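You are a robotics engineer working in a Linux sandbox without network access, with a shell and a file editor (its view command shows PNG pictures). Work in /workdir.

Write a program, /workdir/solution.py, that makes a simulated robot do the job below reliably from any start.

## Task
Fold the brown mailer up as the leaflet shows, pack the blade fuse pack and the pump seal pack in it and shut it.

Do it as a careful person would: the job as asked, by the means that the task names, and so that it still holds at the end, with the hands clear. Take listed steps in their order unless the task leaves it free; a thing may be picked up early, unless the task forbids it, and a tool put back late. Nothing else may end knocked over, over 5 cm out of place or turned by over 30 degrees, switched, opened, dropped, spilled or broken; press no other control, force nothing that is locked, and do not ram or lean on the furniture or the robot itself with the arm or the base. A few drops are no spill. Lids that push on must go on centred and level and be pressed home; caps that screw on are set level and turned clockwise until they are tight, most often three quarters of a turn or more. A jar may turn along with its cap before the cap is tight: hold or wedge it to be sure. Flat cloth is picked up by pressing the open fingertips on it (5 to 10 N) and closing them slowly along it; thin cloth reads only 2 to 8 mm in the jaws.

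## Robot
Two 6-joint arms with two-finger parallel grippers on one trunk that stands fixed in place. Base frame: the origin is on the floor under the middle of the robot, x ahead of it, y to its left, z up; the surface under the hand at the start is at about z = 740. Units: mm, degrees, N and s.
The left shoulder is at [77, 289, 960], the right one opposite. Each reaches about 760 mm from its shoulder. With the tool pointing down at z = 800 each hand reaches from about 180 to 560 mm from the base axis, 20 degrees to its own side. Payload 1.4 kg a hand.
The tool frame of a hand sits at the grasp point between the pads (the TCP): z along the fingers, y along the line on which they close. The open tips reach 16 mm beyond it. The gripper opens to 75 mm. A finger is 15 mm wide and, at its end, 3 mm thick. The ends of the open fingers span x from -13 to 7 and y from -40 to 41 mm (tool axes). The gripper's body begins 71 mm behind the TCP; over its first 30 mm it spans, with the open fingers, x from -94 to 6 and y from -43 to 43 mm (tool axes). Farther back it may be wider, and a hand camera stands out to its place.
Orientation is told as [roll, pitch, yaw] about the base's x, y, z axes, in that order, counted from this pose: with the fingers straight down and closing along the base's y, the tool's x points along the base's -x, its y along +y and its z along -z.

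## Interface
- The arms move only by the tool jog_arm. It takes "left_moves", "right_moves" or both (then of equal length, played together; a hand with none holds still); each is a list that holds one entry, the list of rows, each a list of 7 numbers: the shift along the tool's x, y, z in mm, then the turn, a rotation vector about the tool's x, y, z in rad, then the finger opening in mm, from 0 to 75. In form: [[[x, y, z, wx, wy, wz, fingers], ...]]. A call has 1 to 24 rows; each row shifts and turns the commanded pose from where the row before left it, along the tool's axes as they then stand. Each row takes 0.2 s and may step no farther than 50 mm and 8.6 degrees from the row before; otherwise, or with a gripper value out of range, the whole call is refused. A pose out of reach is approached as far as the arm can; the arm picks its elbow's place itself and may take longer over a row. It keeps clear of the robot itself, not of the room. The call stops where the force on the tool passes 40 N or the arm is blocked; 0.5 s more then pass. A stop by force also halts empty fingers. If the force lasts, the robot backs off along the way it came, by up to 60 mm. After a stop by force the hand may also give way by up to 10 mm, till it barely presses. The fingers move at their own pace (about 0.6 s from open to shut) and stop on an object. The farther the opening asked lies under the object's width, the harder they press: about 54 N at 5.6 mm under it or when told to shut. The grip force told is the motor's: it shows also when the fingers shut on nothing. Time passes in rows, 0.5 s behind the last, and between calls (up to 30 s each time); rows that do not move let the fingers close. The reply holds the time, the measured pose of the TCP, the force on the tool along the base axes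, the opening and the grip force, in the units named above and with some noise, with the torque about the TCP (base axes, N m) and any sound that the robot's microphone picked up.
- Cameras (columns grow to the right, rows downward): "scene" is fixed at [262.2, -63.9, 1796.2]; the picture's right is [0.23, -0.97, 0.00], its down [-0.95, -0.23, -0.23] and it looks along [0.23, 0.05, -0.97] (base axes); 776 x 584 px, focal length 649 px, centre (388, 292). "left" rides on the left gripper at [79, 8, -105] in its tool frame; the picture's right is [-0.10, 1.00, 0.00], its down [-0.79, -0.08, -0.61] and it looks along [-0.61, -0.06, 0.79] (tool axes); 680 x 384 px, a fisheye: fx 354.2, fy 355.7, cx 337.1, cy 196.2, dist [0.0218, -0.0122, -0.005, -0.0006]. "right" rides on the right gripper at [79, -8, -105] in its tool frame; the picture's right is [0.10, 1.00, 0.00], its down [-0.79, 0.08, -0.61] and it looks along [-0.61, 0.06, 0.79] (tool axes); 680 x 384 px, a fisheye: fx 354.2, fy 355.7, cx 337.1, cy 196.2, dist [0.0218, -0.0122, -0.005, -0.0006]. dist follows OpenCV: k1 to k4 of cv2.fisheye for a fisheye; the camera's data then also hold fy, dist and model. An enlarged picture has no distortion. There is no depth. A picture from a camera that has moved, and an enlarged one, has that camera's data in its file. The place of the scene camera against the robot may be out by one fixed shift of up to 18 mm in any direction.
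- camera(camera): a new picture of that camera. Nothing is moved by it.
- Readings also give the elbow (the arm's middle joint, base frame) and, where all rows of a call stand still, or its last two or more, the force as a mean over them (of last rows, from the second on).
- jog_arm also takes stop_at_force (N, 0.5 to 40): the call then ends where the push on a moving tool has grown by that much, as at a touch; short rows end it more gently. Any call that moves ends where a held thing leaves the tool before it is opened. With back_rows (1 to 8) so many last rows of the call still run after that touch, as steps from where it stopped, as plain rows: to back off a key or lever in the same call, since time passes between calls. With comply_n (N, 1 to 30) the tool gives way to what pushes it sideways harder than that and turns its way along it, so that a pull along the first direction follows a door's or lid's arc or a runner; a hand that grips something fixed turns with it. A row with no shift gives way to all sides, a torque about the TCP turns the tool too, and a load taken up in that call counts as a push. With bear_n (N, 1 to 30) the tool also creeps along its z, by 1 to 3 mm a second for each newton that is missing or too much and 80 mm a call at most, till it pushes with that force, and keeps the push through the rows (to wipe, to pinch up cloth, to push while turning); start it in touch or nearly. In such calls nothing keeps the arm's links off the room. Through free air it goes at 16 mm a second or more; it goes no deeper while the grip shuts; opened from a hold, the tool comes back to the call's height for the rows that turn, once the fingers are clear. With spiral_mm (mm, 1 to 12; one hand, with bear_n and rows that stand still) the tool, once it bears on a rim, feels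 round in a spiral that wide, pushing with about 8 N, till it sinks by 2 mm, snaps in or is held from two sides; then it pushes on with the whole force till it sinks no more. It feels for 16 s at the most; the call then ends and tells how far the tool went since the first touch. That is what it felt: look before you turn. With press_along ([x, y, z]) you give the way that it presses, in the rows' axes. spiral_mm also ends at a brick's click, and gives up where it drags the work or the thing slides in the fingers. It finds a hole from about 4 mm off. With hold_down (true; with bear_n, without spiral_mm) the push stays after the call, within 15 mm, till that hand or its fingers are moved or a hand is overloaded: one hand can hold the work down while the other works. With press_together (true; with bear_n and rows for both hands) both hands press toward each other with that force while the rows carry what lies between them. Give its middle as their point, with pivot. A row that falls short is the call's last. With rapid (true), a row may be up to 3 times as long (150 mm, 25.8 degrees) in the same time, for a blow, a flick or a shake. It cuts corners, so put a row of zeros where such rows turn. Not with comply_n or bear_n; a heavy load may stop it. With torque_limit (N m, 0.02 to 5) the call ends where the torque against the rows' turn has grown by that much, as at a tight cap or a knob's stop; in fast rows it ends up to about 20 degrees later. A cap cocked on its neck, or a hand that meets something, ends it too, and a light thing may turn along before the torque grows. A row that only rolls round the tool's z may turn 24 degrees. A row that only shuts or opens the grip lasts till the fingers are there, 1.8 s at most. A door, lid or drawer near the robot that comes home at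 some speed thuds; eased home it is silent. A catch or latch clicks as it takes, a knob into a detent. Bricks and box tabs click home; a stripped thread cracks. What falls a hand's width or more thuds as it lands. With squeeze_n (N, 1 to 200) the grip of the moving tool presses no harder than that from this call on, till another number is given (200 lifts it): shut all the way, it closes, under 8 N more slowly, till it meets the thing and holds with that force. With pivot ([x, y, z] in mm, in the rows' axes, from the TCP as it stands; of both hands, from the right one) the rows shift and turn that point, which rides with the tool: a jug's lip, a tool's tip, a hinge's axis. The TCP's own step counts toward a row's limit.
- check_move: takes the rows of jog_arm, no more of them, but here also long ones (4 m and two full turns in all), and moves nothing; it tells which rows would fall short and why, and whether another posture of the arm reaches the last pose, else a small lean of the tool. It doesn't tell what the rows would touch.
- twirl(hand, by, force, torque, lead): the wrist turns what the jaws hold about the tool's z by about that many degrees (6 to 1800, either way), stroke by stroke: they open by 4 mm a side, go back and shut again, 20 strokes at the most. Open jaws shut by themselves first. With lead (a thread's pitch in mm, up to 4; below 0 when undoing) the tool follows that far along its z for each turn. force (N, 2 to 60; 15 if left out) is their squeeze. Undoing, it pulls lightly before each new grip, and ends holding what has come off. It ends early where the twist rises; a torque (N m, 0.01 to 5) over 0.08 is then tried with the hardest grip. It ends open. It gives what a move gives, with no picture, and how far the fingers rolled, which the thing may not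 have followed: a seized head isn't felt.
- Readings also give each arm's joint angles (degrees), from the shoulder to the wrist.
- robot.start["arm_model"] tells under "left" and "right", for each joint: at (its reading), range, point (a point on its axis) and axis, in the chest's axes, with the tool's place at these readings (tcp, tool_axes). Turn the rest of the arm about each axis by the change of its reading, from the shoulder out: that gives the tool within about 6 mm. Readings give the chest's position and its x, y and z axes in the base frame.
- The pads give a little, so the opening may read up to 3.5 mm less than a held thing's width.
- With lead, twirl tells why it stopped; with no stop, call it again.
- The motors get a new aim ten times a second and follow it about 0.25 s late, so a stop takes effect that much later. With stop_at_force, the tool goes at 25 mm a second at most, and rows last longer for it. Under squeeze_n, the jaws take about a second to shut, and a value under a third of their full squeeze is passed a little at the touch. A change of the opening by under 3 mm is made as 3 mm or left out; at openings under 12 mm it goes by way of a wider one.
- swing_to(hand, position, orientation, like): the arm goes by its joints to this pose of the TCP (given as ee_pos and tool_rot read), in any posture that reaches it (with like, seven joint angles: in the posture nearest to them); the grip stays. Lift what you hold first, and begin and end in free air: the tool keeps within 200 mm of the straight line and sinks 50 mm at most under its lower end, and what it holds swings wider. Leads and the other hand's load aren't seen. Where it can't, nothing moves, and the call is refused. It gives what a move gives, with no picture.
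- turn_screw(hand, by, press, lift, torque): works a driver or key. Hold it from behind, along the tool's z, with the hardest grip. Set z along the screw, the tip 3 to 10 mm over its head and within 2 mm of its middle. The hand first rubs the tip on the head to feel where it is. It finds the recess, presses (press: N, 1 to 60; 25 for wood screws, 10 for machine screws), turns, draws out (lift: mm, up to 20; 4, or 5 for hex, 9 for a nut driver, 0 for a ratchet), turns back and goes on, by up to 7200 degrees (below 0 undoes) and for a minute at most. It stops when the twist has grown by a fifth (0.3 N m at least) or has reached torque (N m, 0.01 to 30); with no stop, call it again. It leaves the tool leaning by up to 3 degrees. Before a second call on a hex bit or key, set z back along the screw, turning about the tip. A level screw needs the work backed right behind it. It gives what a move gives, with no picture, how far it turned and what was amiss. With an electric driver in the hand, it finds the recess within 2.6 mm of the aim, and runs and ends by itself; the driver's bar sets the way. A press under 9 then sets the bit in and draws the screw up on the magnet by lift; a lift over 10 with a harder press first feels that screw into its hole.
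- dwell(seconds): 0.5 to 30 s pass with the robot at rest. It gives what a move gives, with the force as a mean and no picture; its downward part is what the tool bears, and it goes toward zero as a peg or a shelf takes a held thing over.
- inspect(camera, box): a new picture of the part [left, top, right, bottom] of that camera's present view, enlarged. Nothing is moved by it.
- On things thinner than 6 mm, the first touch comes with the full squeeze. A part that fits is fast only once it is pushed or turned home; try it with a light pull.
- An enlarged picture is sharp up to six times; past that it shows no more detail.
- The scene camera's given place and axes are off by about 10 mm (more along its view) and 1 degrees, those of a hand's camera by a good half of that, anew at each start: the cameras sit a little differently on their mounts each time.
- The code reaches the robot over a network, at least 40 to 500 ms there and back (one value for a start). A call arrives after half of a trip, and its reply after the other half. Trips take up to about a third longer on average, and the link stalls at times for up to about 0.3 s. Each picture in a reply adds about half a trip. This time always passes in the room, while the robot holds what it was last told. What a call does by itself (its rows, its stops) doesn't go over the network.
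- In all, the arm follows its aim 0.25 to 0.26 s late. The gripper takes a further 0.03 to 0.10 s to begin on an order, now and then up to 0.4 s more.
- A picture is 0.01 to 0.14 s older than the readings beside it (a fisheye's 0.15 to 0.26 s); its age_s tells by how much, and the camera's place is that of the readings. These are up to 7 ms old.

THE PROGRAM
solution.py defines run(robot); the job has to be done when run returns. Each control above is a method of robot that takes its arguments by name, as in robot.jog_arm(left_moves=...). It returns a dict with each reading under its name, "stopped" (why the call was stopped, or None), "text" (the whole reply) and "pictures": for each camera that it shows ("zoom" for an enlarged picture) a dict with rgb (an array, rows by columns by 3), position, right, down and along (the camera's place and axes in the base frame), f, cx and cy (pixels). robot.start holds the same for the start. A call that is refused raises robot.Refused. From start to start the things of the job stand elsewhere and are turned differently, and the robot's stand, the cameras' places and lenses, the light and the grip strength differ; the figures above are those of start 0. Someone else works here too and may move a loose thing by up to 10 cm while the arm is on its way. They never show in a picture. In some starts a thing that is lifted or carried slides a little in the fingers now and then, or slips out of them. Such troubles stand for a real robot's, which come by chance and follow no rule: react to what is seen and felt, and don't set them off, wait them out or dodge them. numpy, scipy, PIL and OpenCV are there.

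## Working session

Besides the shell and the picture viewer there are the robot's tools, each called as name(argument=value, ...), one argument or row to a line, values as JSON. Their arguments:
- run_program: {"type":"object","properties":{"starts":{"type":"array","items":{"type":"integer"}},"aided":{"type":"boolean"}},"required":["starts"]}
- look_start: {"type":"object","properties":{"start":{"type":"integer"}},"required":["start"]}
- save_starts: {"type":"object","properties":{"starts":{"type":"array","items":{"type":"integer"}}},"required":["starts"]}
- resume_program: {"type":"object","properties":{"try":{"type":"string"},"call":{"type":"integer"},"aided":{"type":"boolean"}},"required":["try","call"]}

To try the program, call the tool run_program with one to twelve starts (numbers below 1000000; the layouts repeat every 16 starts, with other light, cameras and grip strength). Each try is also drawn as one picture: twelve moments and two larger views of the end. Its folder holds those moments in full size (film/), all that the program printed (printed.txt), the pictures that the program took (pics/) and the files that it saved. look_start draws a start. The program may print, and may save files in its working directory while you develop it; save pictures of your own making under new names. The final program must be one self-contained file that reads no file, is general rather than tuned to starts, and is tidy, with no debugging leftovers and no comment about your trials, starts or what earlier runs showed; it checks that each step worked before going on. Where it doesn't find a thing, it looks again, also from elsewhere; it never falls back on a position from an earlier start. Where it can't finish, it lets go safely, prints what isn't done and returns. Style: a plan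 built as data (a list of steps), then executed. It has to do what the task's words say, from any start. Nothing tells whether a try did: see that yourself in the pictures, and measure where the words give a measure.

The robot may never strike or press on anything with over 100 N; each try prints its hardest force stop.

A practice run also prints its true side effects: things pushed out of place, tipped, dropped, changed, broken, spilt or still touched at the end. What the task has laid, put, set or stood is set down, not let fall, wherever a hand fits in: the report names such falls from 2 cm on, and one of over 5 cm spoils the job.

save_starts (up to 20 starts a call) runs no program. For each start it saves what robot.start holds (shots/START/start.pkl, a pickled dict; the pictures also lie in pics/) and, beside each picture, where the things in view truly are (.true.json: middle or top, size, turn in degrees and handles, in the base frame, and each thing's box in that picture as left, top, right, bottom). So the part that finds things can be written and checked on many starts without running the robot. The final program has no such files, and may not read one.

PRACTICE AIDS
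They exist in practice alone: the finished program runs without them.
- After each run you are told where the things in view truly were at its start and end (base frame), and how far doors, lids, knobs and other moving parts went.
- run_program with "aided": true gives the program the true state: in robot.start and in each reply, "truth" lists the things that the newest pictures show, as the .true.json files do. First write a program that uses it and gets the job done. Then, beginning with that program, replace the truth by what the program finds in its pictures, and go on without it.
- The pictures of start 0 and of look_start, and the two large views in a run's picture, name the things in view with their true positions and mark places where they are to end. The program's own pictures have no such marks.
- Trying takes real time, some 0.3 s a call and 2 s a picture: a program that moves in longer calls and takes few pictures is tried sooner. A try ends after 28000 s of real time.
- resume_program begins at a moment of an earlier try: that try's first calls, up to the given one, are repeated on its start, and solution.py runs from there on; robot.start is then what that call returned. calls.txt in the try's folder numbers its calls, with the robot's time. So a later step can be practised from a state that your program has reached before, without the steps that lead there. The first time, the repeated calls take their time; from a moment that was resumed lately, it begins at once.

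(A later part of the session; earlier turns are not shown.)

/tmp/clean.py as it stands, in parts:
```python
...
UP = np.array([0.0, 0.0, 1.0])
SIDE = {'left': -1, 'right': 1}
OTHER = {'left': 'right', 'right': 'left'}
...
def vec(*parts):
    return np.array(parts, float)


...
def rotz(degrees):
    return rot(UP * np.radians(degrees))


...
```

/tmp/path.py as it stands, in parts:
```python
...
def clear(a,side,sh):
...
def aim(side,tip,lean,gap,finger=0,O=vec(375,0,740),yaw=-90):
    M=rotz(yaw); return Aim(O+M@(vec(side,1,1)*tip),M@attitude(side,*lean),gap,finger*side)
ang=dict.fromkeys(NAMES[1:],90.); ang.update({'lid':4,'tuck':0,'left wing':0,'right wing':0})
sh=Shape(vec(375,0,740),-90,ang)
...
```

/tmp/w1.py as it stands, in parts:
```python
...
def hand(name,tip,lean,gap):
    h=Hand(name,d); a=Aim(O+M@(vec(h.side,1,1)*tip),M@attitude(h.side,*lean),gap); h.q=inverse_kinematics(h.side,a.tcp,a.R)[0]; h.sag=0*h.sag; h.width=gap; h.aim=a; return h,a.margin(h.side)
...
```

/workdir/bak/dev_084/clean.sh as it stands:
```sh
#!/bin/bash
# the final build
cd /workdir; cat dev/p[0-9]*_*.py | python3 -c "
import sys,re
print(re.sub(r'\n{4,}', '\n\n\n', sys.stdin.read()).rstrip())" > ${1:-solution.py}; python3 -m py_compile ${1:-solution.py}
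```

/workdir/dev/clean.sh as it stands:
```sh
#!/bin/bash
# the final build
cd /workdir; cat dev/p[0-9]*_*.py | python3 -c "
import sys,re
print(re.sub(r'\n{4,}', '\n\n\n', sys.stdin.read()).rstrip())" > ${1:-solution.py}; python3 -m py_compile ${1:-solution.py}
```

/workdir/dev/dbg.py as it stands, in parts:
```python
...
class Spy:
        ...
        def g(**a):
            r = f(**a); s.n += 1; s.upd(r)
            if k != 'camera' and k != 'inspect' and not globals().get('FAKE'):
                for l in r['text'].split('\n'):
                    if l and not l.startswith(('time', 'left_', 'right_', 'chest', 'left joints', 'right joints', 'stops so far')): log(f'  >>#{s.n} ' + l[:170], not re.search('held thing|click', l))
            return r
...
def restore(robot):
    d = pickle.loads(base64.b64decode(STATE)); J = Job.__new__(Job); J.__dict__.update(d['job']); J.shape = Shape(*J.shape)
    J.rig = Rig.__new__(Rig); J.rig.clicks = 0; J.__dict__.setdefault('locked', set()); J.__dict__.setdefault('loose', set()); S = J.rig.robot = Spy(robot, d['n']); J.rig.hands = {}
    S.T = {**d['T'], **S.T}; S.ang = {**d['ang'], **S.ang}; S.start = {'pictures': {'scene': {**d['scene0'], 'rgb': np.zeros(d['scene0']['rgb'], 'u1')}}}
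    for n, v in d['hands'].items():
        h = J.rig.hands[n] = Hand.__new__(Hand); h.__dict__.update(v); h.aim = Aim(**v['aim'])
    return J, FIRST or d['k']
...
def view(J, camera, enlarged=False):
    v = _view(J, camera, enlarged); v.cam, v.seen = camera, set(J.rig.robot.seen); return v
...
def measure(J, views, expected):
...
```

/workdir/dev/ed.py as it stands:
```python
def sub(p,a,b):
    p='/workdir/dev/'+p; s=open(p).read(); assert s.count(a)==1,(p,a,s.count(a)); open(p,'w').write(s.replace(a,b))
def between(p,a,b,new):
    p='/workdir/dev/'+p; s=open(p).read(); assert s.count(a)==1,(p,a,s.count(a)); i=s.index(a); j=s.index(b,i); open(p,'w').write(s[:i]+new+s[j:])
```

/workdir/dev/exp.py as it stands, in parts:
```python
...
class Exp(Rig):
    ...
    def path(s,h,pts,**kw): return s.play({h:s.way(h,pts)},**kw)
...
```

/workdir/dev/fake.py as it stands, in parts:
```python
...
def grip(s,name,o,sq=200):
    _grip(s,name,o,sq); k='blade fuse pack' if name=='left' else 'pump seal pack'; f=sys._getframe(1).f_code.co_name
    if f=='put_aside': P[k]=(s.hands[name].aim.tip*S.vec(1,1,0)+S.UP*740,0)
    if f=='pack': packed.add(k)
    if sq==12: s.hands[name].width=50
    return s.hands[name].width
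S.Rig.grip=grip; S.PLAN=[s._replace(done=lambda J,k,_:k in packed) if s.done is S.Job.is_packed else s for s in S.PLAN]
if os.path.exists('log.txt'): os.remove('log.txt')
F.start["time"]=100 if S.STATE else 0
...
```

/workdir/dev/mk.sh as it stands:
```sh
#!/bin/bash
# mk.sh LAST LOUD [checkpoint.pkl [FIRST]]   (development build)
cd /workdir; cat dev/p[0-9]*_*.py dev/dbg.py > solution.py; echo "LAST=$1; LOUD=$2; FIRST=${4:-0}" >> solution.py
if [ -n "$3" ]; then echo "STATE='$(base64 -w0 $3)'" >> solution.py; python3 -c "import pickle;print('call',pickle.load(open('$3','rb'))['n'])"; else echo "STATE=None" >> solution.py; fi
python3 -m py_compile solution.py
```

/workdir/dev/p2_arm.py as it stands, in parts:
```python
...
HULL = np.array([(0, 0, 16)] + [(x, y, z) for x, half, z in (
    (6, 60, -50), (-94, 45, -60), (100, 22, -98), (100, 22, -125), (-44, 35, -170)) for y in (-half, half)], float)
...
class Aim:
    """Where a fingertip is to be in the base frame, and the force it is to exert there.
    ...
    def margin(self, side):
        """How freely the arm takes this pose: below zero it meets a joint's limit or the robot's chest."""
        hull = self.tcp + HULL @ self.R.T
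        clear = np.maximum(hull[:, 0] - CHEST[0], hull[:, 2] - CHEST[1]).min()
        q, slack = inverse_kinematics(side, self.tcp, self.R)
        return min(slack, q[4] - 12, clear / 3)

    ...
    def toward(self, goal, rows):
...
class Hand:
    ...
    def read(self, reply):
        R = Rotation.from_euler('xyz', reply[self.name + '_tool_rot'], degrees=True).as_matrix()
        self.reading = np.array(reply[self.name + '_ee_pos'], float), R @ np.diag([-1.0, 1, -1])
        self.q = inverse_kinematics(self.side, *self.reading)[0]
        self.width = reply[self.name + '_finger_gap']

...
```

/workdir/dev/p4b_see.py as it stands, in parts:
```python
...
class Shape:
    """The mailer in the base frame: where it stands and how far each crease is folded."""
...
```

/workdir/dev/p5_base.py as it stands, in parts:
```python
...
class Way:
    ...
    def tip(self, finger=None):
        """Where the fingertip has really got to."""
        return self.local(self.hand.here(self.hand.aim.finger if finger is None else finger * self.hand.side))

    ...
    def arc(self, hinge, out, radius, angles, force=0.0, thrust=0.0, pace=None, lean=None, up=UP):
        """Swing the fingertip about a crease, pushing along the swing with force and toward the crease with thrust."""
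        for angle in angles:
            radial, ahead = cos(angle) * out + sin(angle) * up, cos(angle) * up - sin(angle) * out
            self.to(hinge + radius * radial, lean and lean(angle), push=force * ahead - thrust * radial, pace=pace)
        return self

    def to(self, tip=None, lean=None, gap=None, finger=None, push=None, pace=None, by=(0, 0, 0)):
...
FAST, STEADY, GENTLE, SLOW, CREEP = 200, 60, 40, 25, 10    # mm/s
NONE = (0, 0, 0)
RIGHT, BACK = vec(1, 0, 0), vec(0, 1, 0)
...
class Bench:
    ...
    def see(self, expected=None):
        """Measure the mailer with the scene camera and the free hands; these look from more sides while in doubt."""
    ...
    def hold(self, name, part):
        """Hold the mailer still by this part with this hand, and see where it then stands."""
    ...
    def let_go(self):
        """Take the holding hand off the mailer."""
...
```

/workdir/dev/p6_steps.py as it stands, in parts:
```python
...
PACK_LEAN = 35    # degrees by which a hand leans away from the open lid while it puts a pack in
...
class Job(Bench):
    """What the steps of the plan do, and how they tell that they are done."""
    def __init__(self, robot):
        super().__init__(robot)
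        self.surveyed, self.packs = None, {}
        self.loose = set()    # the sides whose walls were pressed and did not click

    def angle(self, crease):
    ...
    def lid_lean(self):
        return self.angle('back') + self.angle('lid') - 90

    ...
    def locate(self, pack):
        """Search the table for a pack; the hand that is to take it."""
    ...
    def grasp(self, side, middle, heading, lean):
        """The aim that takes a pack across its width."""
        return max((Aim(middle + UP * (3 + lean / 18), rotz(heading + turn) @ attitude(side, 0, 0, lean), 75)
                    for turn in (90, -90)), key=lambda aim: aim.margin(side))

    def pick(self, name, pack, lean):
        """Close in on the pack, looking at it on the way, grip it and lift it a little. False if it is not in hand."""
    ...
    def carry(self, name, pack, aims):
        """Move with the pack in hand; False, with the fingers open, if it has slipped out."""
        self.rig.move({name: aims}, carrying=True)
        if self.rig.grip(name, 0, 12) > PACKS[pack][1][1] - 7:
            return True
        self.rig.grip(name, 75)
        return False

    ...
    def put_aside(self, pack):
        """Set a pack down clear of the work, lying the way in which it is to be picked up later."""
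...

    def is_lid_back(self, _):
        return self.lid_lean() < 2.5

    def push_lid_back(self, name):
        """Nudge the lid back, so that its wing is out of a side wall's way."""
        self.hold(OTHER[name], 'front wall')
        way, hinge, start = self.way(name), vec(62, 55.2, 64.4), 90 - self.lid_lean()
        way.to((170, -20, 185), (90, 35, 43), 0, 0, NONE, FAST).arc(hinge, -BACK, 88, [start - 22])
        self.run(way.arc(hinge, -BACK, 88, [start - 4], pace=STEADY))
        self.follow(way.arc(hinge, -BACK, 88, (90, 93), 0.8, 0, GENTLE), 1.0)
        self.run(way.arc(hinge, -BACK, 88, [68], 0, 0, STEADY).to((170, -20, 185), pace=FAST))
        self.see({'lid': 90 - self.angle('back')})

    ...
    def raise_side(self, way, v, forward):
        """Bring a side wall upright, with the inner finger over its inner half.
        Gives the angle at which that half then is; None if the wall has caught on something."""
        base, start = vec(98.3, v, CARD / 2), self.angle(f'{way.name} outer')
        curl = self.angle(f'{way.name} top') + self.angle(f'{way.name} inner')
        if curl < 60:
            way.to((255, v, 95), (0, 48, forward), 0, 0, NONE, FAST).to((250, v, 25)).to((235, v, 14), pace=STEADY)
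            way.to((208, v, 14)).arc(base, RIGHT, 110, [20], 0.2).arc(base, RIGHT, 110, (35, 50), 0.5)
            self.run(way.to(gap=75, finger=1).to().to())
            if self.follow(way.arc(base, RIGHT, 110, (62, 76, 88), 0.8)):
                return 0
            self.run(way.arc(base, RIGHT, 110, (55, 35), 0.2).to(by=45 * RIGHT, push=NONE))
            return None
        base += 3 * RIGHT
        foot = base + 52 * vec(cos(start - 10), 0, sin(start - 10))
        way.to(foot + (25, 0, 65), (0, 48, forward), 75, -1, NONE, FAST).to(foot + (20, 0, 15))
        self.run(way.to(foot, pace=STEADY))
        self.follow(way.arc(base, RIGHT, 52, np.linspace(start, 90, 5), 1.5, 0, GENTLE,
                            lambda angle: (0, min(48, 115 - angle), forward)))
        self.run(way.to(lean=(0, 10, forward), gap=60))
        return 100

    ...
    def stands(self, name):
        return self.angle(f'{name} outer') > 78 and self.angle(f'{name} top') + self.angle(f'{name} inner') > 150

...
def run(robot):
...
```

```bash
cd /workdir; grep -v '^      \.\|!!' runs/084_start23/log.txt | cut -c1-140 | head -24; echo ...; sed -n '/^24 lock/,$p' runs/084_start23/log.txt | cut -c1-190
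```

```text
0 find the blank call 0 t=0
   cal [8, 9] 3.12
0 find the blank call 39 t=67
   cal [8, 8] 0.69
   #79 480,-77,-81 d7,-10,-1 q732/757 v3
3 slide the blank to the middle call 87 t=138
   #97 402,-10,-81 d9,-7,-2 q747/786 v3
3 slide the blank to the middle call 97 t=165
   #107 391,0,-90 d10,-8,-2 q745/778 v3
4 calibrate the arms there call 107 t=180
   cal [9, 9] 0.77
   #151 390,0,-90 d9,-8,-2 q745/787 v3
6 lift the front and back walls call 151 t=251
   #155 389,1,-89 d8,-7,-1 q405/420 v2
   #190 384,-2,-89 d8,-6,-1 q651/681 v3 F=62 B=45
7 fold the back wall up call 190 t=336
   #194 386,-3,-89 d9,-6,-1 q427/442 v2
   #212 385,-3,-89 d8,-6,-1 q300/311 v2 B=83
8 fold the front wall up call 212 t=388
   #219 385,-3,-89 d8,-6,-1 q161/175 v2 F=85 eBL=-5(-1)
10 fold the right back ear in call 219 t=427
   #236 385,-3,-89 d8,-6,-1 q297/318 v2 L16 B=71 eBR=85
9 straighten the back wall call 236 t=470
   #247 385,-3,-89 d8,-6,-1 q211/227 v2 B=81 lid=5
...
24 lock the left side wall call 476 t=897
      .477 lock_side l[95 -9 75] e[1 -1 6] p[-0 0 0] g34 |  | 382 -10 -88
      .478 lock_side l[102 -14 74] e[7 -5 1] p[-0  0 -26] g33 | tL=90 iL=90 | 382 -10 -88
      .479 release l[97 -7 139] e[-5 7 5] p[-0 0 0] g34 |  | 382 -9 -88
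      .480 see l[231 -29 235] e[1 1 2] p[-0 0 0] g34 |  | 382 -9 -88
   #483 390,-16,-89 d8,-7,-1 q252/286 v3 B=90 lid=0 oL=90 tL=90 iL=90
25 pack the blade fuse pack call 486 t=912
      .488 pick l[271 144 137] e[-1 0 2] p[-0 0 0] g75 |  | 382 -9 -88
      .489 pick l[223 136 67] e[-3 -1 -3] p[-0 0 0] g75 |  | 382 -9 -88
      .491 pick l[252 140 36] e[1 0 -2] p[-0 0 0] g75 |  | 382 -9 -88
      .493 pick l[266 142  5] e[-1 -0 0] p[-0 0 0] g75 |  | 382 -9 -88
      .496 pick l[267 141 18] e[0 -1 -3] p[-0 0 0] g47 |  | 382 -9 -88
      .498 pack l[32 -6 89] e[-0 -2 -3] p[-0 0 0] g47 | B=91 lid=5 | 309 -70 -44 tilt4
  >>#500 heard: thud
      .500 pack l[36 -4 13] e[4 -10 -9] p[-0 0 0] g47 |  | 189 -277 -98 tilt36
      .501 pack l[33 5 7] e[1 -1 1] p[-0 0 0] g47 |  | 243 -282 -98 tilt90
      .503 pack l[92 -22 133] e[-1 2 3] p[-0 0 0] g55 |  | 243 -282 -98 tilt90
      .504 see l[231 -31 238] e[0 0 5] p[-0 0 0] g55 |  | 243 -282 -98 tilt90
   #508 BAD 390,-16,-89 d147,266,9 tilt90 q8/57 v3
      .509 see l[250 98 212] e[1 -1 -3] p[-0 0 0] g55 r[251 91 213] e[0 -1 -2] p[0 0 0] g36 |  | 243 -282 -98 tilt90
   #513 BAD 390,-16,-89 d147,266,9 tilt90 q0/139 v5
      .514 see l[217 -29 166] e[1 -2 1] p[-0 0 0] g55 r[215 -36 165] e[-0 -3 0] p[0 0 0] g36 |  | 243 -282 -98 tilt90
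   #518 BAD 390,-16,-89 d147,266,9 tilt90 q0/292 v7
FAILED 25 pack the blade fuse pack call 518 | ['', '', '']
```

View /workdir/runs/084_start23/film.png

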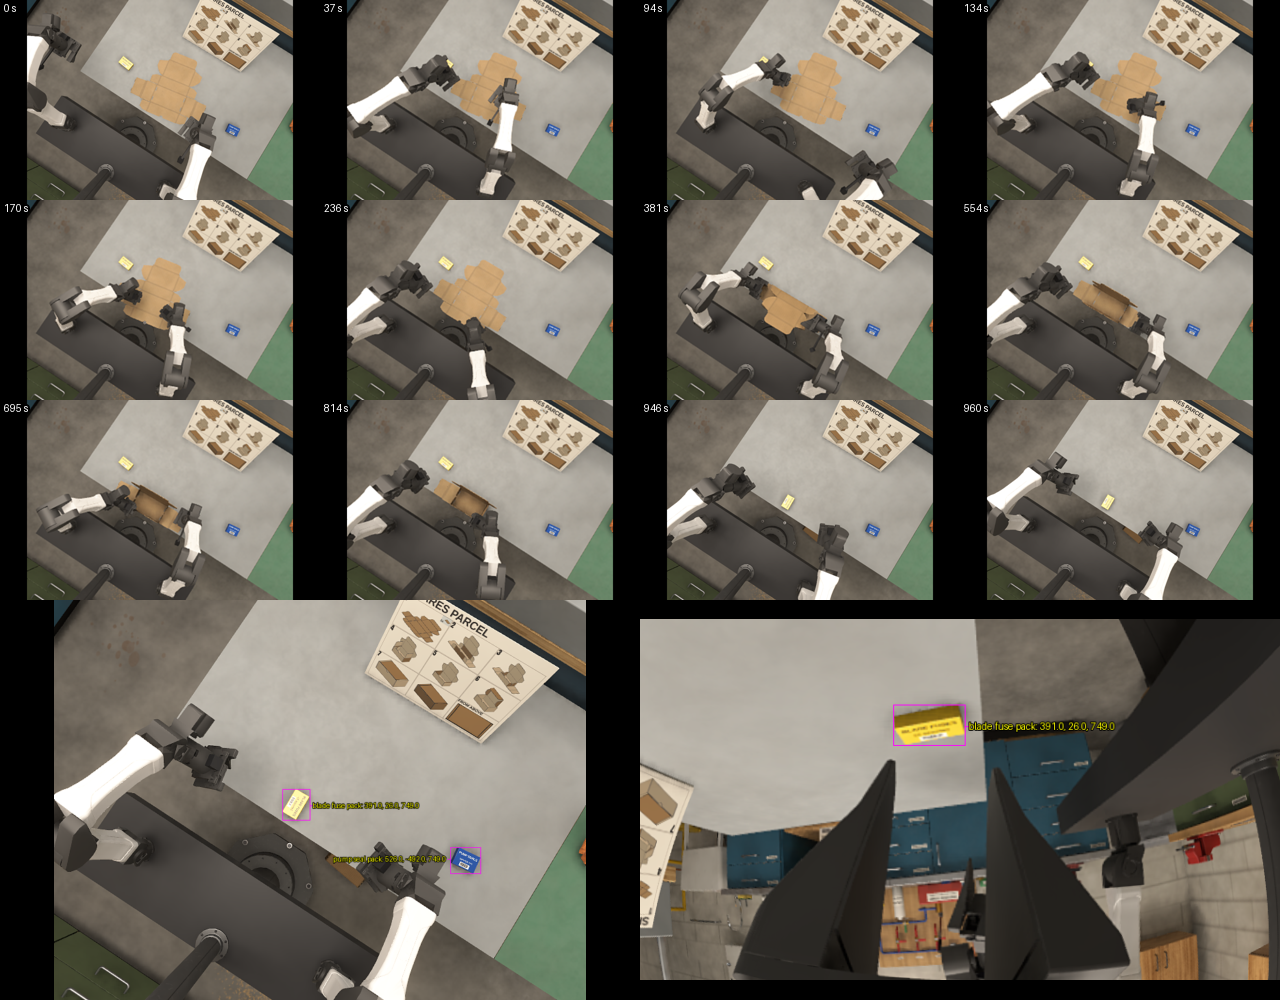

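```bash
cd /workdir; ls -ld --time-style=full-iso runs/084_*/film.png | awk '{print $7,$9}' | cut -c1-8,19-; sed -n '/^21 lean/,/^24 lock/p' runs/084_start37/log.txt | grep 'lean the\|push_lid\|   #\|^2' | cut -c1-150; grep -h '>>\|BAD' runs/084_start{19,22,26,31,32,36,37,40,43,45,46}/log.txt | grep -v 'click' | cut -c1-140
```

```text
00:00:00 runs/084_start19/film.png
00:00:00 runs/084_start22/film.png
00:00:00 runs/084_start23/film.png
00:00:00 runs/084_start26/film.png
00:00:00 runs/084_start31/film.png
00:00:00 runs/084_start32/film.png
00:00:00 runs/084_start36/film.png
00:00:00 runs/084_start37/film.png
00:00:00 runs/084_start40/film.png
00:00:00 runs/084_start43/film.png
00:00:00 runs/084_start45/film.png
00:00:00 runs/084_start46/film.png
21 lean the lid back call 398 t=784
   #405 369,-2,-90 d7,-5,-0 q229/241 v2
      .406 push_lid_back l[62 43 150] e[-0 -1 -2] p[-0 0 0] g0 |  | 362 3 -90
      .407 push_lid_back l[62 55 151] e[-0 -0 -2] p[0 0.8 0 ] g0 | lid=2 | 362 3 -90
      .408 push_lid_back l[62 59 150] e[-0 -0 -2] p[0 0.8 0.1] g0 | lid=0 | 362 3 -90
      .409 push_lid_back l[169 -14 199] e[-1 6 14] p[-0 0 0] g0 | lid=3 | 362 3 -90
   #412 369,-2,-90 d7,-5,-0 q286/298 v2 lid=4
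22 lift the left side call 412 t=809
   #432 369,-2,-90 d7,-5,-0 q257/268 v2 L79 oL=20
23 roll the left side wall in call 432 t=845
   #464 370,-26,-88 d8,-5,-0 q273/286 v3 L16 oL=88 tL=75(84) iL=102
21 lean the lid back call 464 t=892
   #470 368,-3,-91 d8,-5,-1 q152/162 v2 tL=76(84) iL=102(95)
      .471 push_lid_back l[61 42 150] e[-1 -1 -2] p[-0 0 0] g0 |  | 360 2 -90
      .472 push_lid_back l[61 54 150] e[-1 -1 -2] p[-0  0.8 0 ] g0 | lid=0 | 360 2 -90
      .473 push_lid_back l[60 59 150] e[-2 -1 -2] p[0.1 0.9 0.1] g0 |  | 360 2 -90
      .474 push_lid_back l[168 -13 198] e[-2 7 13] p[-0 0 0] g0 | lid=3 | 360 2 -90
   #477 368,-3,-91 d8,-5,-1 q199/215 v2 lid=5 tL=76(84) iL=102(95)
21 lean the lid back call 477 t=918
      .478 push_lid_back l[60 44 151] e[-2 -0 -1] p[-0 0 0] g0 |  | 360 2 -90
      .479 push_lid_back l[60 54 151] e[-2 -1 -2] p[-0  0.8 0 ] g0 | lid=0 | 360 2 -90
      .480 push_lid_back l[60 58 151] e[-2 -2 -2] p[0.1 0.9 0.1] g0 |  | 360 2 -90
      .481 push_lid_back l[167 -14 200] e[-3 6 15] p[-0 0 0] g0 | lid=3 | 360 2 -90
   #484 369,-3,-91 d9,-5,-1 q202/216 v2 lid=5 tL=76(84) iL=102(95)
21 lean the lid back call 484 t=930
      .485 push_lid_back l[61 43 150] e[-1 -1 -2] p[-0 0 0] g0 |  | 360 2 -90
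      .486 push_lid_back l[60 55 150] e[-2 -1 -2] p[0 0.8 0 ] g0 | lid=0 | 360 2 -90
      .487 push_lid_back l[60 58 150] e[-2 -2 -2] p[0.1 0.8 0.2] g0 |  | 360 2 -90
      .488 push_lid_back l[168 -18 193] e[-2 2 8] p[-0 0 0] g0 | lid=3 | 360 2 -90
   #491 368,-3,-91 d8,-5,-1 q197/215 v2 lid=5 tL=77(84) iL=102(95)
24 lock the left side wall call 491 t=943
  >>#365 stopped in row 6 (right hand): the held thing left the tool; the commanded pose is now the measured one
  >>#434 stopped in row 6 (left hand): the held thing left the tool; the commanded pose is now the measured one
  >>#598 stopped in row 1 (right hand): the held thing left the tool; the commanded pose is now the measured one
  >>#363 stopped in row 6 (right hand): the held thing left the tool; the commanded pose is now the measured one
  >>#431 stopped in row 6 (left hand): the held thing left the tool; the commanded pose is now the measured one
  >>#380 stopped in row 6 (right hand): the held thing left the tool; the commanded pose is now the measured one
  >>#378 stopped in row 6 (right hand): the held thing left the tool; the commanded pose is now the measured one
  >>#367 stopped in row 6 (right hand): the held thing left the tool; the commanded pose is now the measured one
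  >>#435 stopped in row 7 (left hand): the held thing left the tool; the commanded pose is now the measured one
  >>#378 stopped in row 5 (right hand): the held thing left the tool; the commanded pose is now the measured one
  >>#374 stopped in row 6 (right hand): the held thing left the tool; the commanded pose is now the measured one
  >>#645 stopped in row 5 (right hand): the held thing left the tool; the commanded pose is now the measured one
  >>#370 stopped in row 6 (right hand): the held thing left the tool; the commanded pose is now the measured one
  >>#440 stopped in row 7 (left hand): the held thing left the tool; the commanded pose is now the measured one
  >>#445 stopped in row 4 (left hand): the held thing left the tool; the commanded pose is now the measured one
  >>#487 stopped in row 12 (left hand): the held thing left the tool; the commanded pose is now the measured one
  >>#435 stopped in row 7 (left hand): the held thing left the tool; the commanded pose is now the measured one
  >>#353 stopped in row 6 (right hand): the held thing left the tool; the commanded pose is now the measured one
  >>#424 stopped in row 6 (left hand): the held thing left the tool; the commanded pose is now the measured one
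  >>#368 stopped in row 6 (right hand): the held thing left the tool; the commanded pose is now the measured one
  >>#444 stopped in row 7 (left hand): the held thing left the tool; the commanded pose is now the measured one
```

```bash
cd /workdir; cat > /tmp/p3.py <<'E'
import sys; sys.path.insert(0,'/tmp')
from path import *
ang.update({'lid':2}); sh=Shape(vec(390,-16,740),-89,ang)
J=Job.__new__(Job); g=J.grasp(-1,vec(525,260,740),-96,35); g.gap=47
A=Aim(g.tip+UP*17,g.R,47); B=aim(-1,(180,-4,24),(0,0,35),47,O=sh.origin,yaw=-89)
for a in [A,*A.toward(B,10)]: print(((a.tip-sh.origin)@rotz(-89)).round(),clear(a,-1,sh))
E
python3 /tmp/p3.py; grep -h 'pick [lr]' runs/084_start*/log.txt runs/083_start*/log.txt | awk '{print $2,$3,$4,$5}' | head -0; grep -n 'def pack' -A22 dev/p6_steps.py | head -30
```

```text
[-274.  140.   22.] {}
[-264.  125.   22.] {('cam', 'left wing'): 15}
[-255.  111.   22.] {('cam', 'back'): 16, ('cam', 'lid'): 15, ('cam', 'left back ear'): 18, ('cam', 'left wing'): 0, ('stalk', 'left wing'): 1, ('cam', 'left outer'): 13, ('cam', 'left top'): 15}
[-246.   97.   23.] {('cam', 'left back ear'): 18, ('stalk', 'left wing'): 13, ('cam', 'left outer'): 13, ('cam', 'left top'): 13}
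[-236.   82.   23.] {('cam', 'left outer'): 15, ('cam', 'left top'): 15}
[-227.   68.   23.] {('body', 'left wing'): 15, ('slide', 'left wing'): 11}
[-217.   54.   23.] {('slide', 'left wing'): 5}
[-208.   39.   23.] {('slide', 'left wing'): 4}
[-199.   25.   24.] {('finger', 'left wing'): 13, ('slide', 'left wing'): 1}
[-189.   10.   24.] {('finger', 'left wing'): 3, ('body', 'left wing'): 10, ('slide', 'left wing'): 2}
[-180.   -4.   24.] {('finger', 'left wing'): 17, ('slide', 'left wing'): 17}
155:    def pack(self, pack, u):
156-        """Lay a pack on the floor of the box, this far to the right of its middle."""
157-        self.let_go()
158-        name = self.locate(pack)
159-        within_reach = self.grasp(SIDE[name], *self.packs[pack], PACK_LEAN).margin(SIDE[name]) >= 8
160-        if not (within_reach and self.pick(name, pack, PACK_LEAN)):
161-            self.locate(pack)
162-            self.put_aside(pack)
163-        else:
164-            way, u = self.way(name), u * SIDE[name]
165-            way.to((max(way.tip()[0], 180), way.tip()[1], 22), pace=100).to((180, -4, 24), (0, 0, PACK_LEAN))
166-            way.to((175, -4, 92)).to((u, -4, 92))
167-            if self.carry(name, pack, way.aims):
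168-                way = self.way(name).to((u, 4, 55), pace=STEADY).to((u, 6, 22))
169-                self.run(way.to().to(), carrying=True)
170-                self.run(way.to((u, 6, 6), pace=SLOW), carrying=True)
171-                self.rig.grip(name, way.hand.width + 8)
172-            way = self.way(name)
173-            self.run(way.to((way.tip()[0], -4, 105), pace=STEADY).to(by=(60, -20, 25), pace=FAST))
174-        self.see()
175-
176-    # ---- front and back walls
177-
```

```bash
cd /workdir; cat > /tmp/e3.py <<'E'
import sys; sys.path.insert(0,'dev')
from ed import sub, between
S='p6_steps.py'
between(S,'    def pack(self, pack, u):','    # ---- front and back walls','''    def is_handy(self, name, pack):
        """Whether the hand reaches the pack with the lean that it needs in the box, and keeps clear of the wings."""
        aim = self.grasp(SIDE[name], *self.packs[pack], PACK_LEAN)
        hull = aim.tcp + np.r_[HULL, HULL - 80 * UP] @ aim.R.T
        beside = SIDE[name] * (hull - self.shape.origin) @ rotz(self.shape.yaw)[:, 0]
        return aim.margin(SIDE[name]) >= 8 and beside.min() > 165

    def lay_in(self, name, pack, u):
        """Take the pack from beside the box over its wall and down to its floor, once the box is seen anew."""
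        if self.measure([self.view('scene', True), self.view(OTHER[name])], {}) is None:
            self.run(self.way(name).to(by=-19 * UP, pace=SLOW), carrying=True)
            self.rig.grip(name, 75)
            return
        way = self.way(name).to((180, -4, 24), (0, 0, PACK_LEAN), pace=100).to((175, -4, 92)).to((u, -4, 92))
        if self.carry(name, pack, way.aims):
            way = self.way(name).to((u, 4, 55), pace=STEADY).to((u, 6, 22))
            self.run(way.to().to(), carrying=True)
            self.run(way.to((u, 6, 6), pace=SLOW), carrying=True)
            self.rig.grip(name, way.hand.width + 8)

    def pack(self, pack, u):
        """Lay a pack on the floor of the box, this far to the right of its middle.
        One that lies awkwardly is first laid down anew."""
        self.let_go()
        name = self.locate(pack)
        if self.is_handy(name, pack) and self.pick(name, pack, PACK_LEAN):
            way = self.way(name)
            way.to((max(way.tip()[0], 250), way.tip()[1], 22), pace=100).to((250, -4, 24), (0, 0, PACK_LEAN))
            if self.carry(name, pack, way.aims):
                self.lay_in(name, pack, u * SIDE[name])
            way = self.way(name)
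            self.run(way.to((way.tip()[0], -4, 105), pace=STEADY).to(by=(60, -20, 25), pace=FAST))
        else:
            self.locate(pack)
            self.put_aside(pack)
        self.see()

''')
sub(S,'''    def is_lid_back(self, _):
        return self.lid_lean() < 2.5
''','''    def is_lid_back(self, name):
        return self.stands(name) or self.lid_lean() < 3.5 and name not in self.caught
''')
sub(S,'''        self.hold(OTHER[name], 'front wall')
        way, hinge, start = self.way(name), vec(62, 55.2, 64.4), 90 - self.lid_lean()
''','''        self.caught.discard(name)
        self.hold(OTHER[name], 'front wall')
        way, hinge, start = self.way(name), vec(62, 55.2, 64.4), 90 - self.lid_lean()
''')
sub(S,'''            self.run(way.arc(base, RIGHT, 110, (55, 35), 0.2).to(by=45 * RIGHT, push=NONE))
''','''            self.caught.add(way.name)
            self.run(way.arc(base, RIGHT, 110, (55, 35), 0.2).to(by=45 * RIGHT, push=NONE))
''')
sub(S,'''        self.loose = set()    # the sides whose walls were pressed and did not click
''','''        self.caught = set()    # the sides whose walls have caught on something on their way up
        self.loose = set()     # the sides whose walls were pressed and did not click
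''')
E
python3 /tmp/e3.py; sed -i "s/J.__dict__.setdefault('loose', set());/J.__dict__.setdefault('loose', set()); J.__dict__.setdefault('caught', set());/" dev/dbg.py; dev/mk.sh 40 0
for n in 0 1 2 3 4 5 6 7 8 9 10 11 12 13 14 15; do (python3 dev/fake.py $n 2>&1 | grep -v 'body vs\|fold_front_wall\|fold_tuck' | sed "s/^/$n: /" | cut -c1-170 | tail -4 > /tmp/fk_$n.txt); done; cat /tmp/fk_{0..15}.txt
cat > /tmp/p4.py <<'E'
import sys; sys.path.insert(0,'/tmp')
from path import *
rng=np.random.default_rng(0); ang.update({'lid':4}); O=vec(375,0,740); sh=Shape(O,-90,ang)
J=Job.__new__(Job); J.shape=sh; n=0; worst={}; low=99
for k in range(260):
    name=('left','right')[k%2]; side=SIDE[name]; u,v,h=rng.uniform(215,490),rng.uniform(-80,160),rng.uniform(0,180)
    J.packs={'p':(O+rotz(-90)@vec(side*u,v,0),h)}
    if not J.is_handy(name,'p'): continue
    n+=1; g=J.grasp(side,*J.packs['p'],35)
    P=[Aim(g.tip+UP*130,g.R,75),Aim(g.tip-80*g.R[:,2],g.R,75),g]; g2=Aim(g.tip+UP*17,g.R,50)
    P+=[g2,Aim(O+rotz(-90)@vec(side*max(u,250),v,22),g.R,50),aim(side,(250,-4,24),(0,0,35),50,O=O)]
    for a,b in zip(P,P[1:]):
        for c in a.toward(b,4):
            low=min(low,c.margin(side))
            for key,d in clear(c,side,sh).items(): worst[key]=min(worst.get(key,(99,)),(d,round(u),round(v),round(h)))
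print(n,low,worst)
for side in (-1,1):
    P=[aim(side,t,(0,0,35),50,O=O) for t in ((250,-4,24),(180,-4,24),(175,-4,92),(32,-4,92))]
    print([(round(c.margin(side)),min(clear(c,side,sh).values(),default=99)) for a,b in zip(P,P[1:]) for c in a.toward(b,3)])
E
timeout 400 python3 /tmp/p4.py
```

```text
0: Stopped: could not pack the blade fuse pack.
0: FAILED 25 pack the blade fuse pack call 337 | []
0: steps 0 3 3 4 6 7 8 10 12 14 16 18 19 20 22 23 24 25 25 25 25 25 25  t=764
1: Stopped: could not pack the blade fuse pack.
1: FAILED 25 pack the blade fuse pack call 342 | []
1: steps 0 1 3 4 6 7 8 10 12 14 16 18 19 20 22 23 24 25 25 25 25 25 25  t=775
2: Stopped: could not pack the blade fuse pack.
2: FAILED 25 pack the blade fuse pack call 342 | []
2: steps 0 1 3 4 6 7 8 10 12 14 16 18 19 20 22 23 24 25 25 25 25 25 25  t=776
3: Stopped: could not pack the blade fuse pack.
3: FAILED 25 pack the blade fuse pack call 334 | []
3: steps 0 3 3 4 6 7 8 10 12 14 16 18 19 20 22 23 24 25 25 25 25 25 25  t=763
4:   !! survey:38 right ik 1  wp0 q=[23.6  4.6 88.7 86.8 89.4 23.2]
4: Stopped: could not pack the blade fuse pack.
4: FAILED 25 pack the blade fuse pack call 349 | []
4: steps 0 1 3 3 4 6 7 8 10 12 14 16 18 19 20 22 23 24 25 25 25 25 25 25  t=786
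5: Stopped: could not pack the blade fuse pack.
5: FAILED 25 pack the blade fuse pack call 349 | []
5: steps 0 2 3 3 4 6 7 8 10 12 14 16 18 19 20 22 23 24 25 25 25 25 25 25  t=784
6: Stopped: could not pack the blade fuse pack.
6: FAILED 25 pack the blade fuse pack call 349 | []
6: steps 0 1 3 3 4 6 7 8 10 12 14 16 18 19 20 22 23 24 25 25 25 25 25 25  t=788
7:   !! fold_ear:1454 left ik 0  wp1 q=[-2.7 69.5 42.6 87.8 62.3 27.4]
7: Stopped: could not pack the blade fuse pack.
7: FAILED 25 pack the blade fuse pack call 349 | []
7: steps 0 1 3 3 4 6 7 8 10 12 14 16 18 19 20 22 23 24 25 25 25 25 25 25  t=791
8:   !! back_wall_at:1403 right ik 1 cmd wp2 q=[  0.   73.2  39.3  67.4  30.  -37.8]
8: Stopped: could not pack the blade fuse pack.
8: FAILED 25 pack the blade fuse pack call 361 | []
8: steps 0 1 2 3 3 4 6 7 8 10 12 14 16 18 19 20 22 23 24 25 25 25 25 25 25  t=809
9: Stopped: could not pack the blade fuse pack.
9: FAILED 25 pack the blade fuse pack call 368 | []
9: steps 0 1 2 3 3 3 4 6 7 8 10 12 14 16 18 19 20 22 23 24 25 25 25 25 25 25  t=823
10: Stopped: could not pack the blade fuse pack.
10: FAILED 25 pack the blade fuse pack call 349 | []
10: steps 0 1 3 3 4 6 7 8 10 12 14 16 18 19 20 22 23 24 25 25 25 25 25 25  t=786
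11: Stopped: could not pack the blade fuse pack.
11: FAILED 25 pack the blade fuse pack call 346 | []
11: steps 0 2 3 3 4 6 7 8 10 12 14 16 18 19 20 22 23 24 25 25 25 25 25 25  t=784
12: Stopped: could not pack the blade fuse pack.
12: FAILED 25 pack the blade fuse pack call 349 | []
12: steps 0 1 3 3 4 6 7 8 10 12 14 16 18 19 20 22 23 24 25 25 25 25 25 25  t=786
13: Stopped: could not pack the blade fuse pack.
13: FAILED 25 pack the blade fuse pack call 349 | []
13: steps 0 1 3 3 4 6 7 8 10 12 14 16 18 19 20 22 23 24 25 25 25 25 25 25  t=787
14: Stopped: could not pack the blade fuse pack.
14: FAILED 25 pack the blade fuse pack call 349 | []
14: steps 0 1 3 3 4 6 7 8 10 12 14 16 18 19 20 22 23 24 25 25 25 25 25 25  t=786
15: Stopped: could not pack the blade fuse pack.
15: FAILED 25 pack the blade fuse pack call 349 | []
15: steps 0 1 3 3 4 6 7 8 10 12 14 16 18 19 20 22 23 24 25 25 25 25 25 25  t=786
201 -2.6118113924622244 {('finger', 'right wing'): (15, 223, 80, 40), ('slide', 'right wing'): (17, 223, 80, 40)}
[(13, 99), (13, 14), (13, 14), (13, 13), (13, 99), (13, 99), (13, 10), (13, 10), (13, 10)]
[(13, 99), (13, 14), (13, 14), (13, 13), (13, 99), (13, 99), (13, 10), (13, 10), (13, 10)]
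```

```bash
cd /workdir; sed -i "s/if f=='pack': packed.add(k)/if f=='lay_in': packed.add(k)/" dev/fake.py
python3 - <<'E'
s=open('/workdir/dev/fake.py').read()
if 'SHOVE' not in s:
    s=s.replace("if os.path.exists('log.txt')","""if os.environ.get('SHOVE'):
    _fb=S.Job.fold_front_wall; _once=[]
    def fb(J):
        if not _once: _once.append(1); J.shape=S.Shape(J.shape.origin+S.vec(-70,12,0),J.shape.yaw-23,J.shape.angles)
        _fb(J); print('after shove',J.shape.origin,J.shape.yaw,J.holder,J.held)
    S.PLAN=[s._replace(action=fb) if s.action is _fb else s for s in S.PLAN]
if os.path.exists('log.txt')""")
    open('/workdir/dev/fake.py','w').write(s)
E
for n in 0 1 2 3 4 5 6 7 8 9 10 11 12 13 14 15; do python3 dev/fake.py $n 2>&1 | grep 'steps\|Error\|pack\|pick\|lay_in\|carry\|put_aside' | sed "s/^/$n: /" | cut -c1-170; done; SHOVE=1 python3 dev/fake.py 7 2>&1 | grep -v 'body vs' | cut -c1-170
```

```text
0: steps 0 3 3 4 6 7 8 10 12 14 16 18 19 20 22 23 24 25 26 27 28 29 30 31 32 33 DONE t=896
1: steps 0 1 3 4 6 7 8 10 12 14 16 18 19 20 22 23 24 25 26 27 28 29 30 31 32 33 DONE t=903
2: steps 0 1 3 4 6 7 8 10 12 14 16 18 19 20 22 23 24 25 26 27 28 29 30 31 32 33 DONE t=905
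3: steps 0 3 3 4 6 7 8 10 12 14 16 18 19 20 22 23 24 25 25 26 27 28 29 30 31 32 33 DONE t=919
4: steps 0 1 3 3 4 6 7 8 10 12 14 16 18 19 20 22 23 24 25 26 27 28 29 30 31 32 33 DONE t=915
5: steps 0 2 3 3 4 6 7 8 10 12 14 16 18 19 20 22 23 24 25 26 27 28 29 30 31 32 33 DONE t=912
6: steps 0 1 3 3 4 6 7 8 10 12 14 16 18 19 20 22 23 24 25 26 27 28 29 30 31 32 33 DONE t=915
7: steps 0 1 3 3 4 6 7 8 10 12 14 16 18 19 20 22 23 24 25 26 27 28 29 30 31 32 33 DONE t=919
8: steps 0 1 2 3 3 4 6 7 8 10 12 14 16 18 19 20 22 23 24 25 26 27 28 29 30 31 32 33 DONE t=935
9: steps 0 1 2 3 3 3 4 6 7 8 10 12 14 16 18 19 20 22 23 24 25 26 27 28 29 30 31 32 33 DONE t=949
10: steps 0 1 3 3 4 6 7 8 10 12 14 16 18 19 20 22 23 24 25 26 27 28 29 30 31 32 33 DONE t=916
11: steps 0 2 3 3 4 6 7 8 10 12 14 16 18 19 20 22 23 24 25 25 26 27 28 29 30 31 32 33 DONE t=939
12: steps 0 1 3 3 4 6 7 8 10 12 14 16 18 19 20 22 23 24 25 26 26 27 28 29 30 31 32 33 DONE t=935
13: steps 0 1 3 3 4 6 7 8 10 12 14 16 18 19 20 22 23 24 25 26 27 28 29 30 31 32 33 DONE t=916
14: steps 0 1 3 3 4 6 7 8 10 12 14 16 18 19 20 22 23 24 25 26 27 28 29 30 31 32 33 DONE t=914
15: steps 0 1 3 3 4 6 7 8 10 12 14 16 18 19 20 22 23 24 25 26 27 28 29 30 31 32 33 DONE t=913
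  !! back_wall_at:1403 right ik -3  wp2 q=[  0.   77.8  30.2  72.   30.  -37.8]
  !! fold_front_wall:1431 right motor vs tuck 6 wp8
after shove [395.   0. 740.] -90 left side flap
  !! fold_ear:1454 right ik 0  wp1 q=[-2.7 69.5 42.6 87.8 62.3 27.4]
  !! fold_ear:1454 left ik 0  wp1 q=[-2.7 69.5 42.6 87.8 62.3 27.4]
  !! fold_tuck:1662 right ik -18  wp1 q=[ 25.4  56.9  13.8 105.7  67.2 -62.5]
steps 0 1 3 3 4 6 7 8 10 12 14 16 18 19 20 22 23 24 25 26 27 28 29 30 31 32 33 DONE t=932
```

```bash
cd /workdir; tail -2 runs/076_start7/printed.txt; for s in 26 40 46 32; do grep -A3 '^31 fold the tuck' runs/084_start$s/log.txt | cut -c1-130 | head -4; done; cp -r dev bak/dev_085; dev/clean.sh; cp solution.py bak/clean_085.py; wc -l solution.py; awk 'length>120' solution.py; grep -n -i 'pickle\|open(\|truth\|debug' solution.py
```

```text
FAILED 9 fold the right back ear in call 221: could not fold the right back ear in | ['B=70 eBR=-4', 'eBR=-3', 'B=65 eBR=-2']
steps 0 3+ 4 6 7 8 9++  t=492
31 fold the tuck flap call 588 t=1086
      .589 fold_tuck r[50 56 213] e[-2 0 -1] p[0 0 0] g50 |  | 376 1 -90
      .591 fold_tuck r[52 23 181] e[-0 1 -2] p[-0  1.7 0 ] g2 | tk=78 | 376 1 -90
      .592 fold_tuck r[51 24 183] e[-1 0 -1] p[0  1.8 -5 ] g2 |  | 376 1 -90
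31 fold the tuck flap call 618 t=1280
      .619 fold_tuck r[51 57 214] e[-1 0 0] p[0 0 0] g50 |  | 372 0 -90
      .621 fold_tuck r[53 23 183] e[1 1 0] p[0 1.7 0 ] g2 | B=88 tk=78 | 372 0 -90
      .622 fold_tuck r[53 24 185] e[1 0 1] p[0  1.8 -5 ] g2 |  | 372 0 -90
31 fold the tuck flap call 583 t=1074
      .584 fold_tuck r[51 52 214] e[-1 -1 0] p[0 0 0] g50 |  | 382 6 -92
      .586 fold_tuck r[52 21 182] e[0 0 -1] p[-0  1.7 0 ] g2 | tk=78 | 382 6 -92
      .587 fold_tuck r[52 22 184] e[-0 -0 -0] p[-0  1.8 -5.1] g2 |  | 382 6 -92
31 fold the tuck flap call 573 t=1274
      .574 fold_tuck r[52 53 213] e[-0 0 -1] p[0 0 0] g50 |  | 368 -2 -90
      .576 fold_tuck r[54 22 182] e[2 1 -1] p[-0  1.7 0 ] g2 | tk=78 | 368 -2 -90
      .577 fold_tuck r[53 22 184] e[1 -1 -0] p[0  1.8 -5.1] g2 |  | 368 -2 -90
1835 solution.py
```

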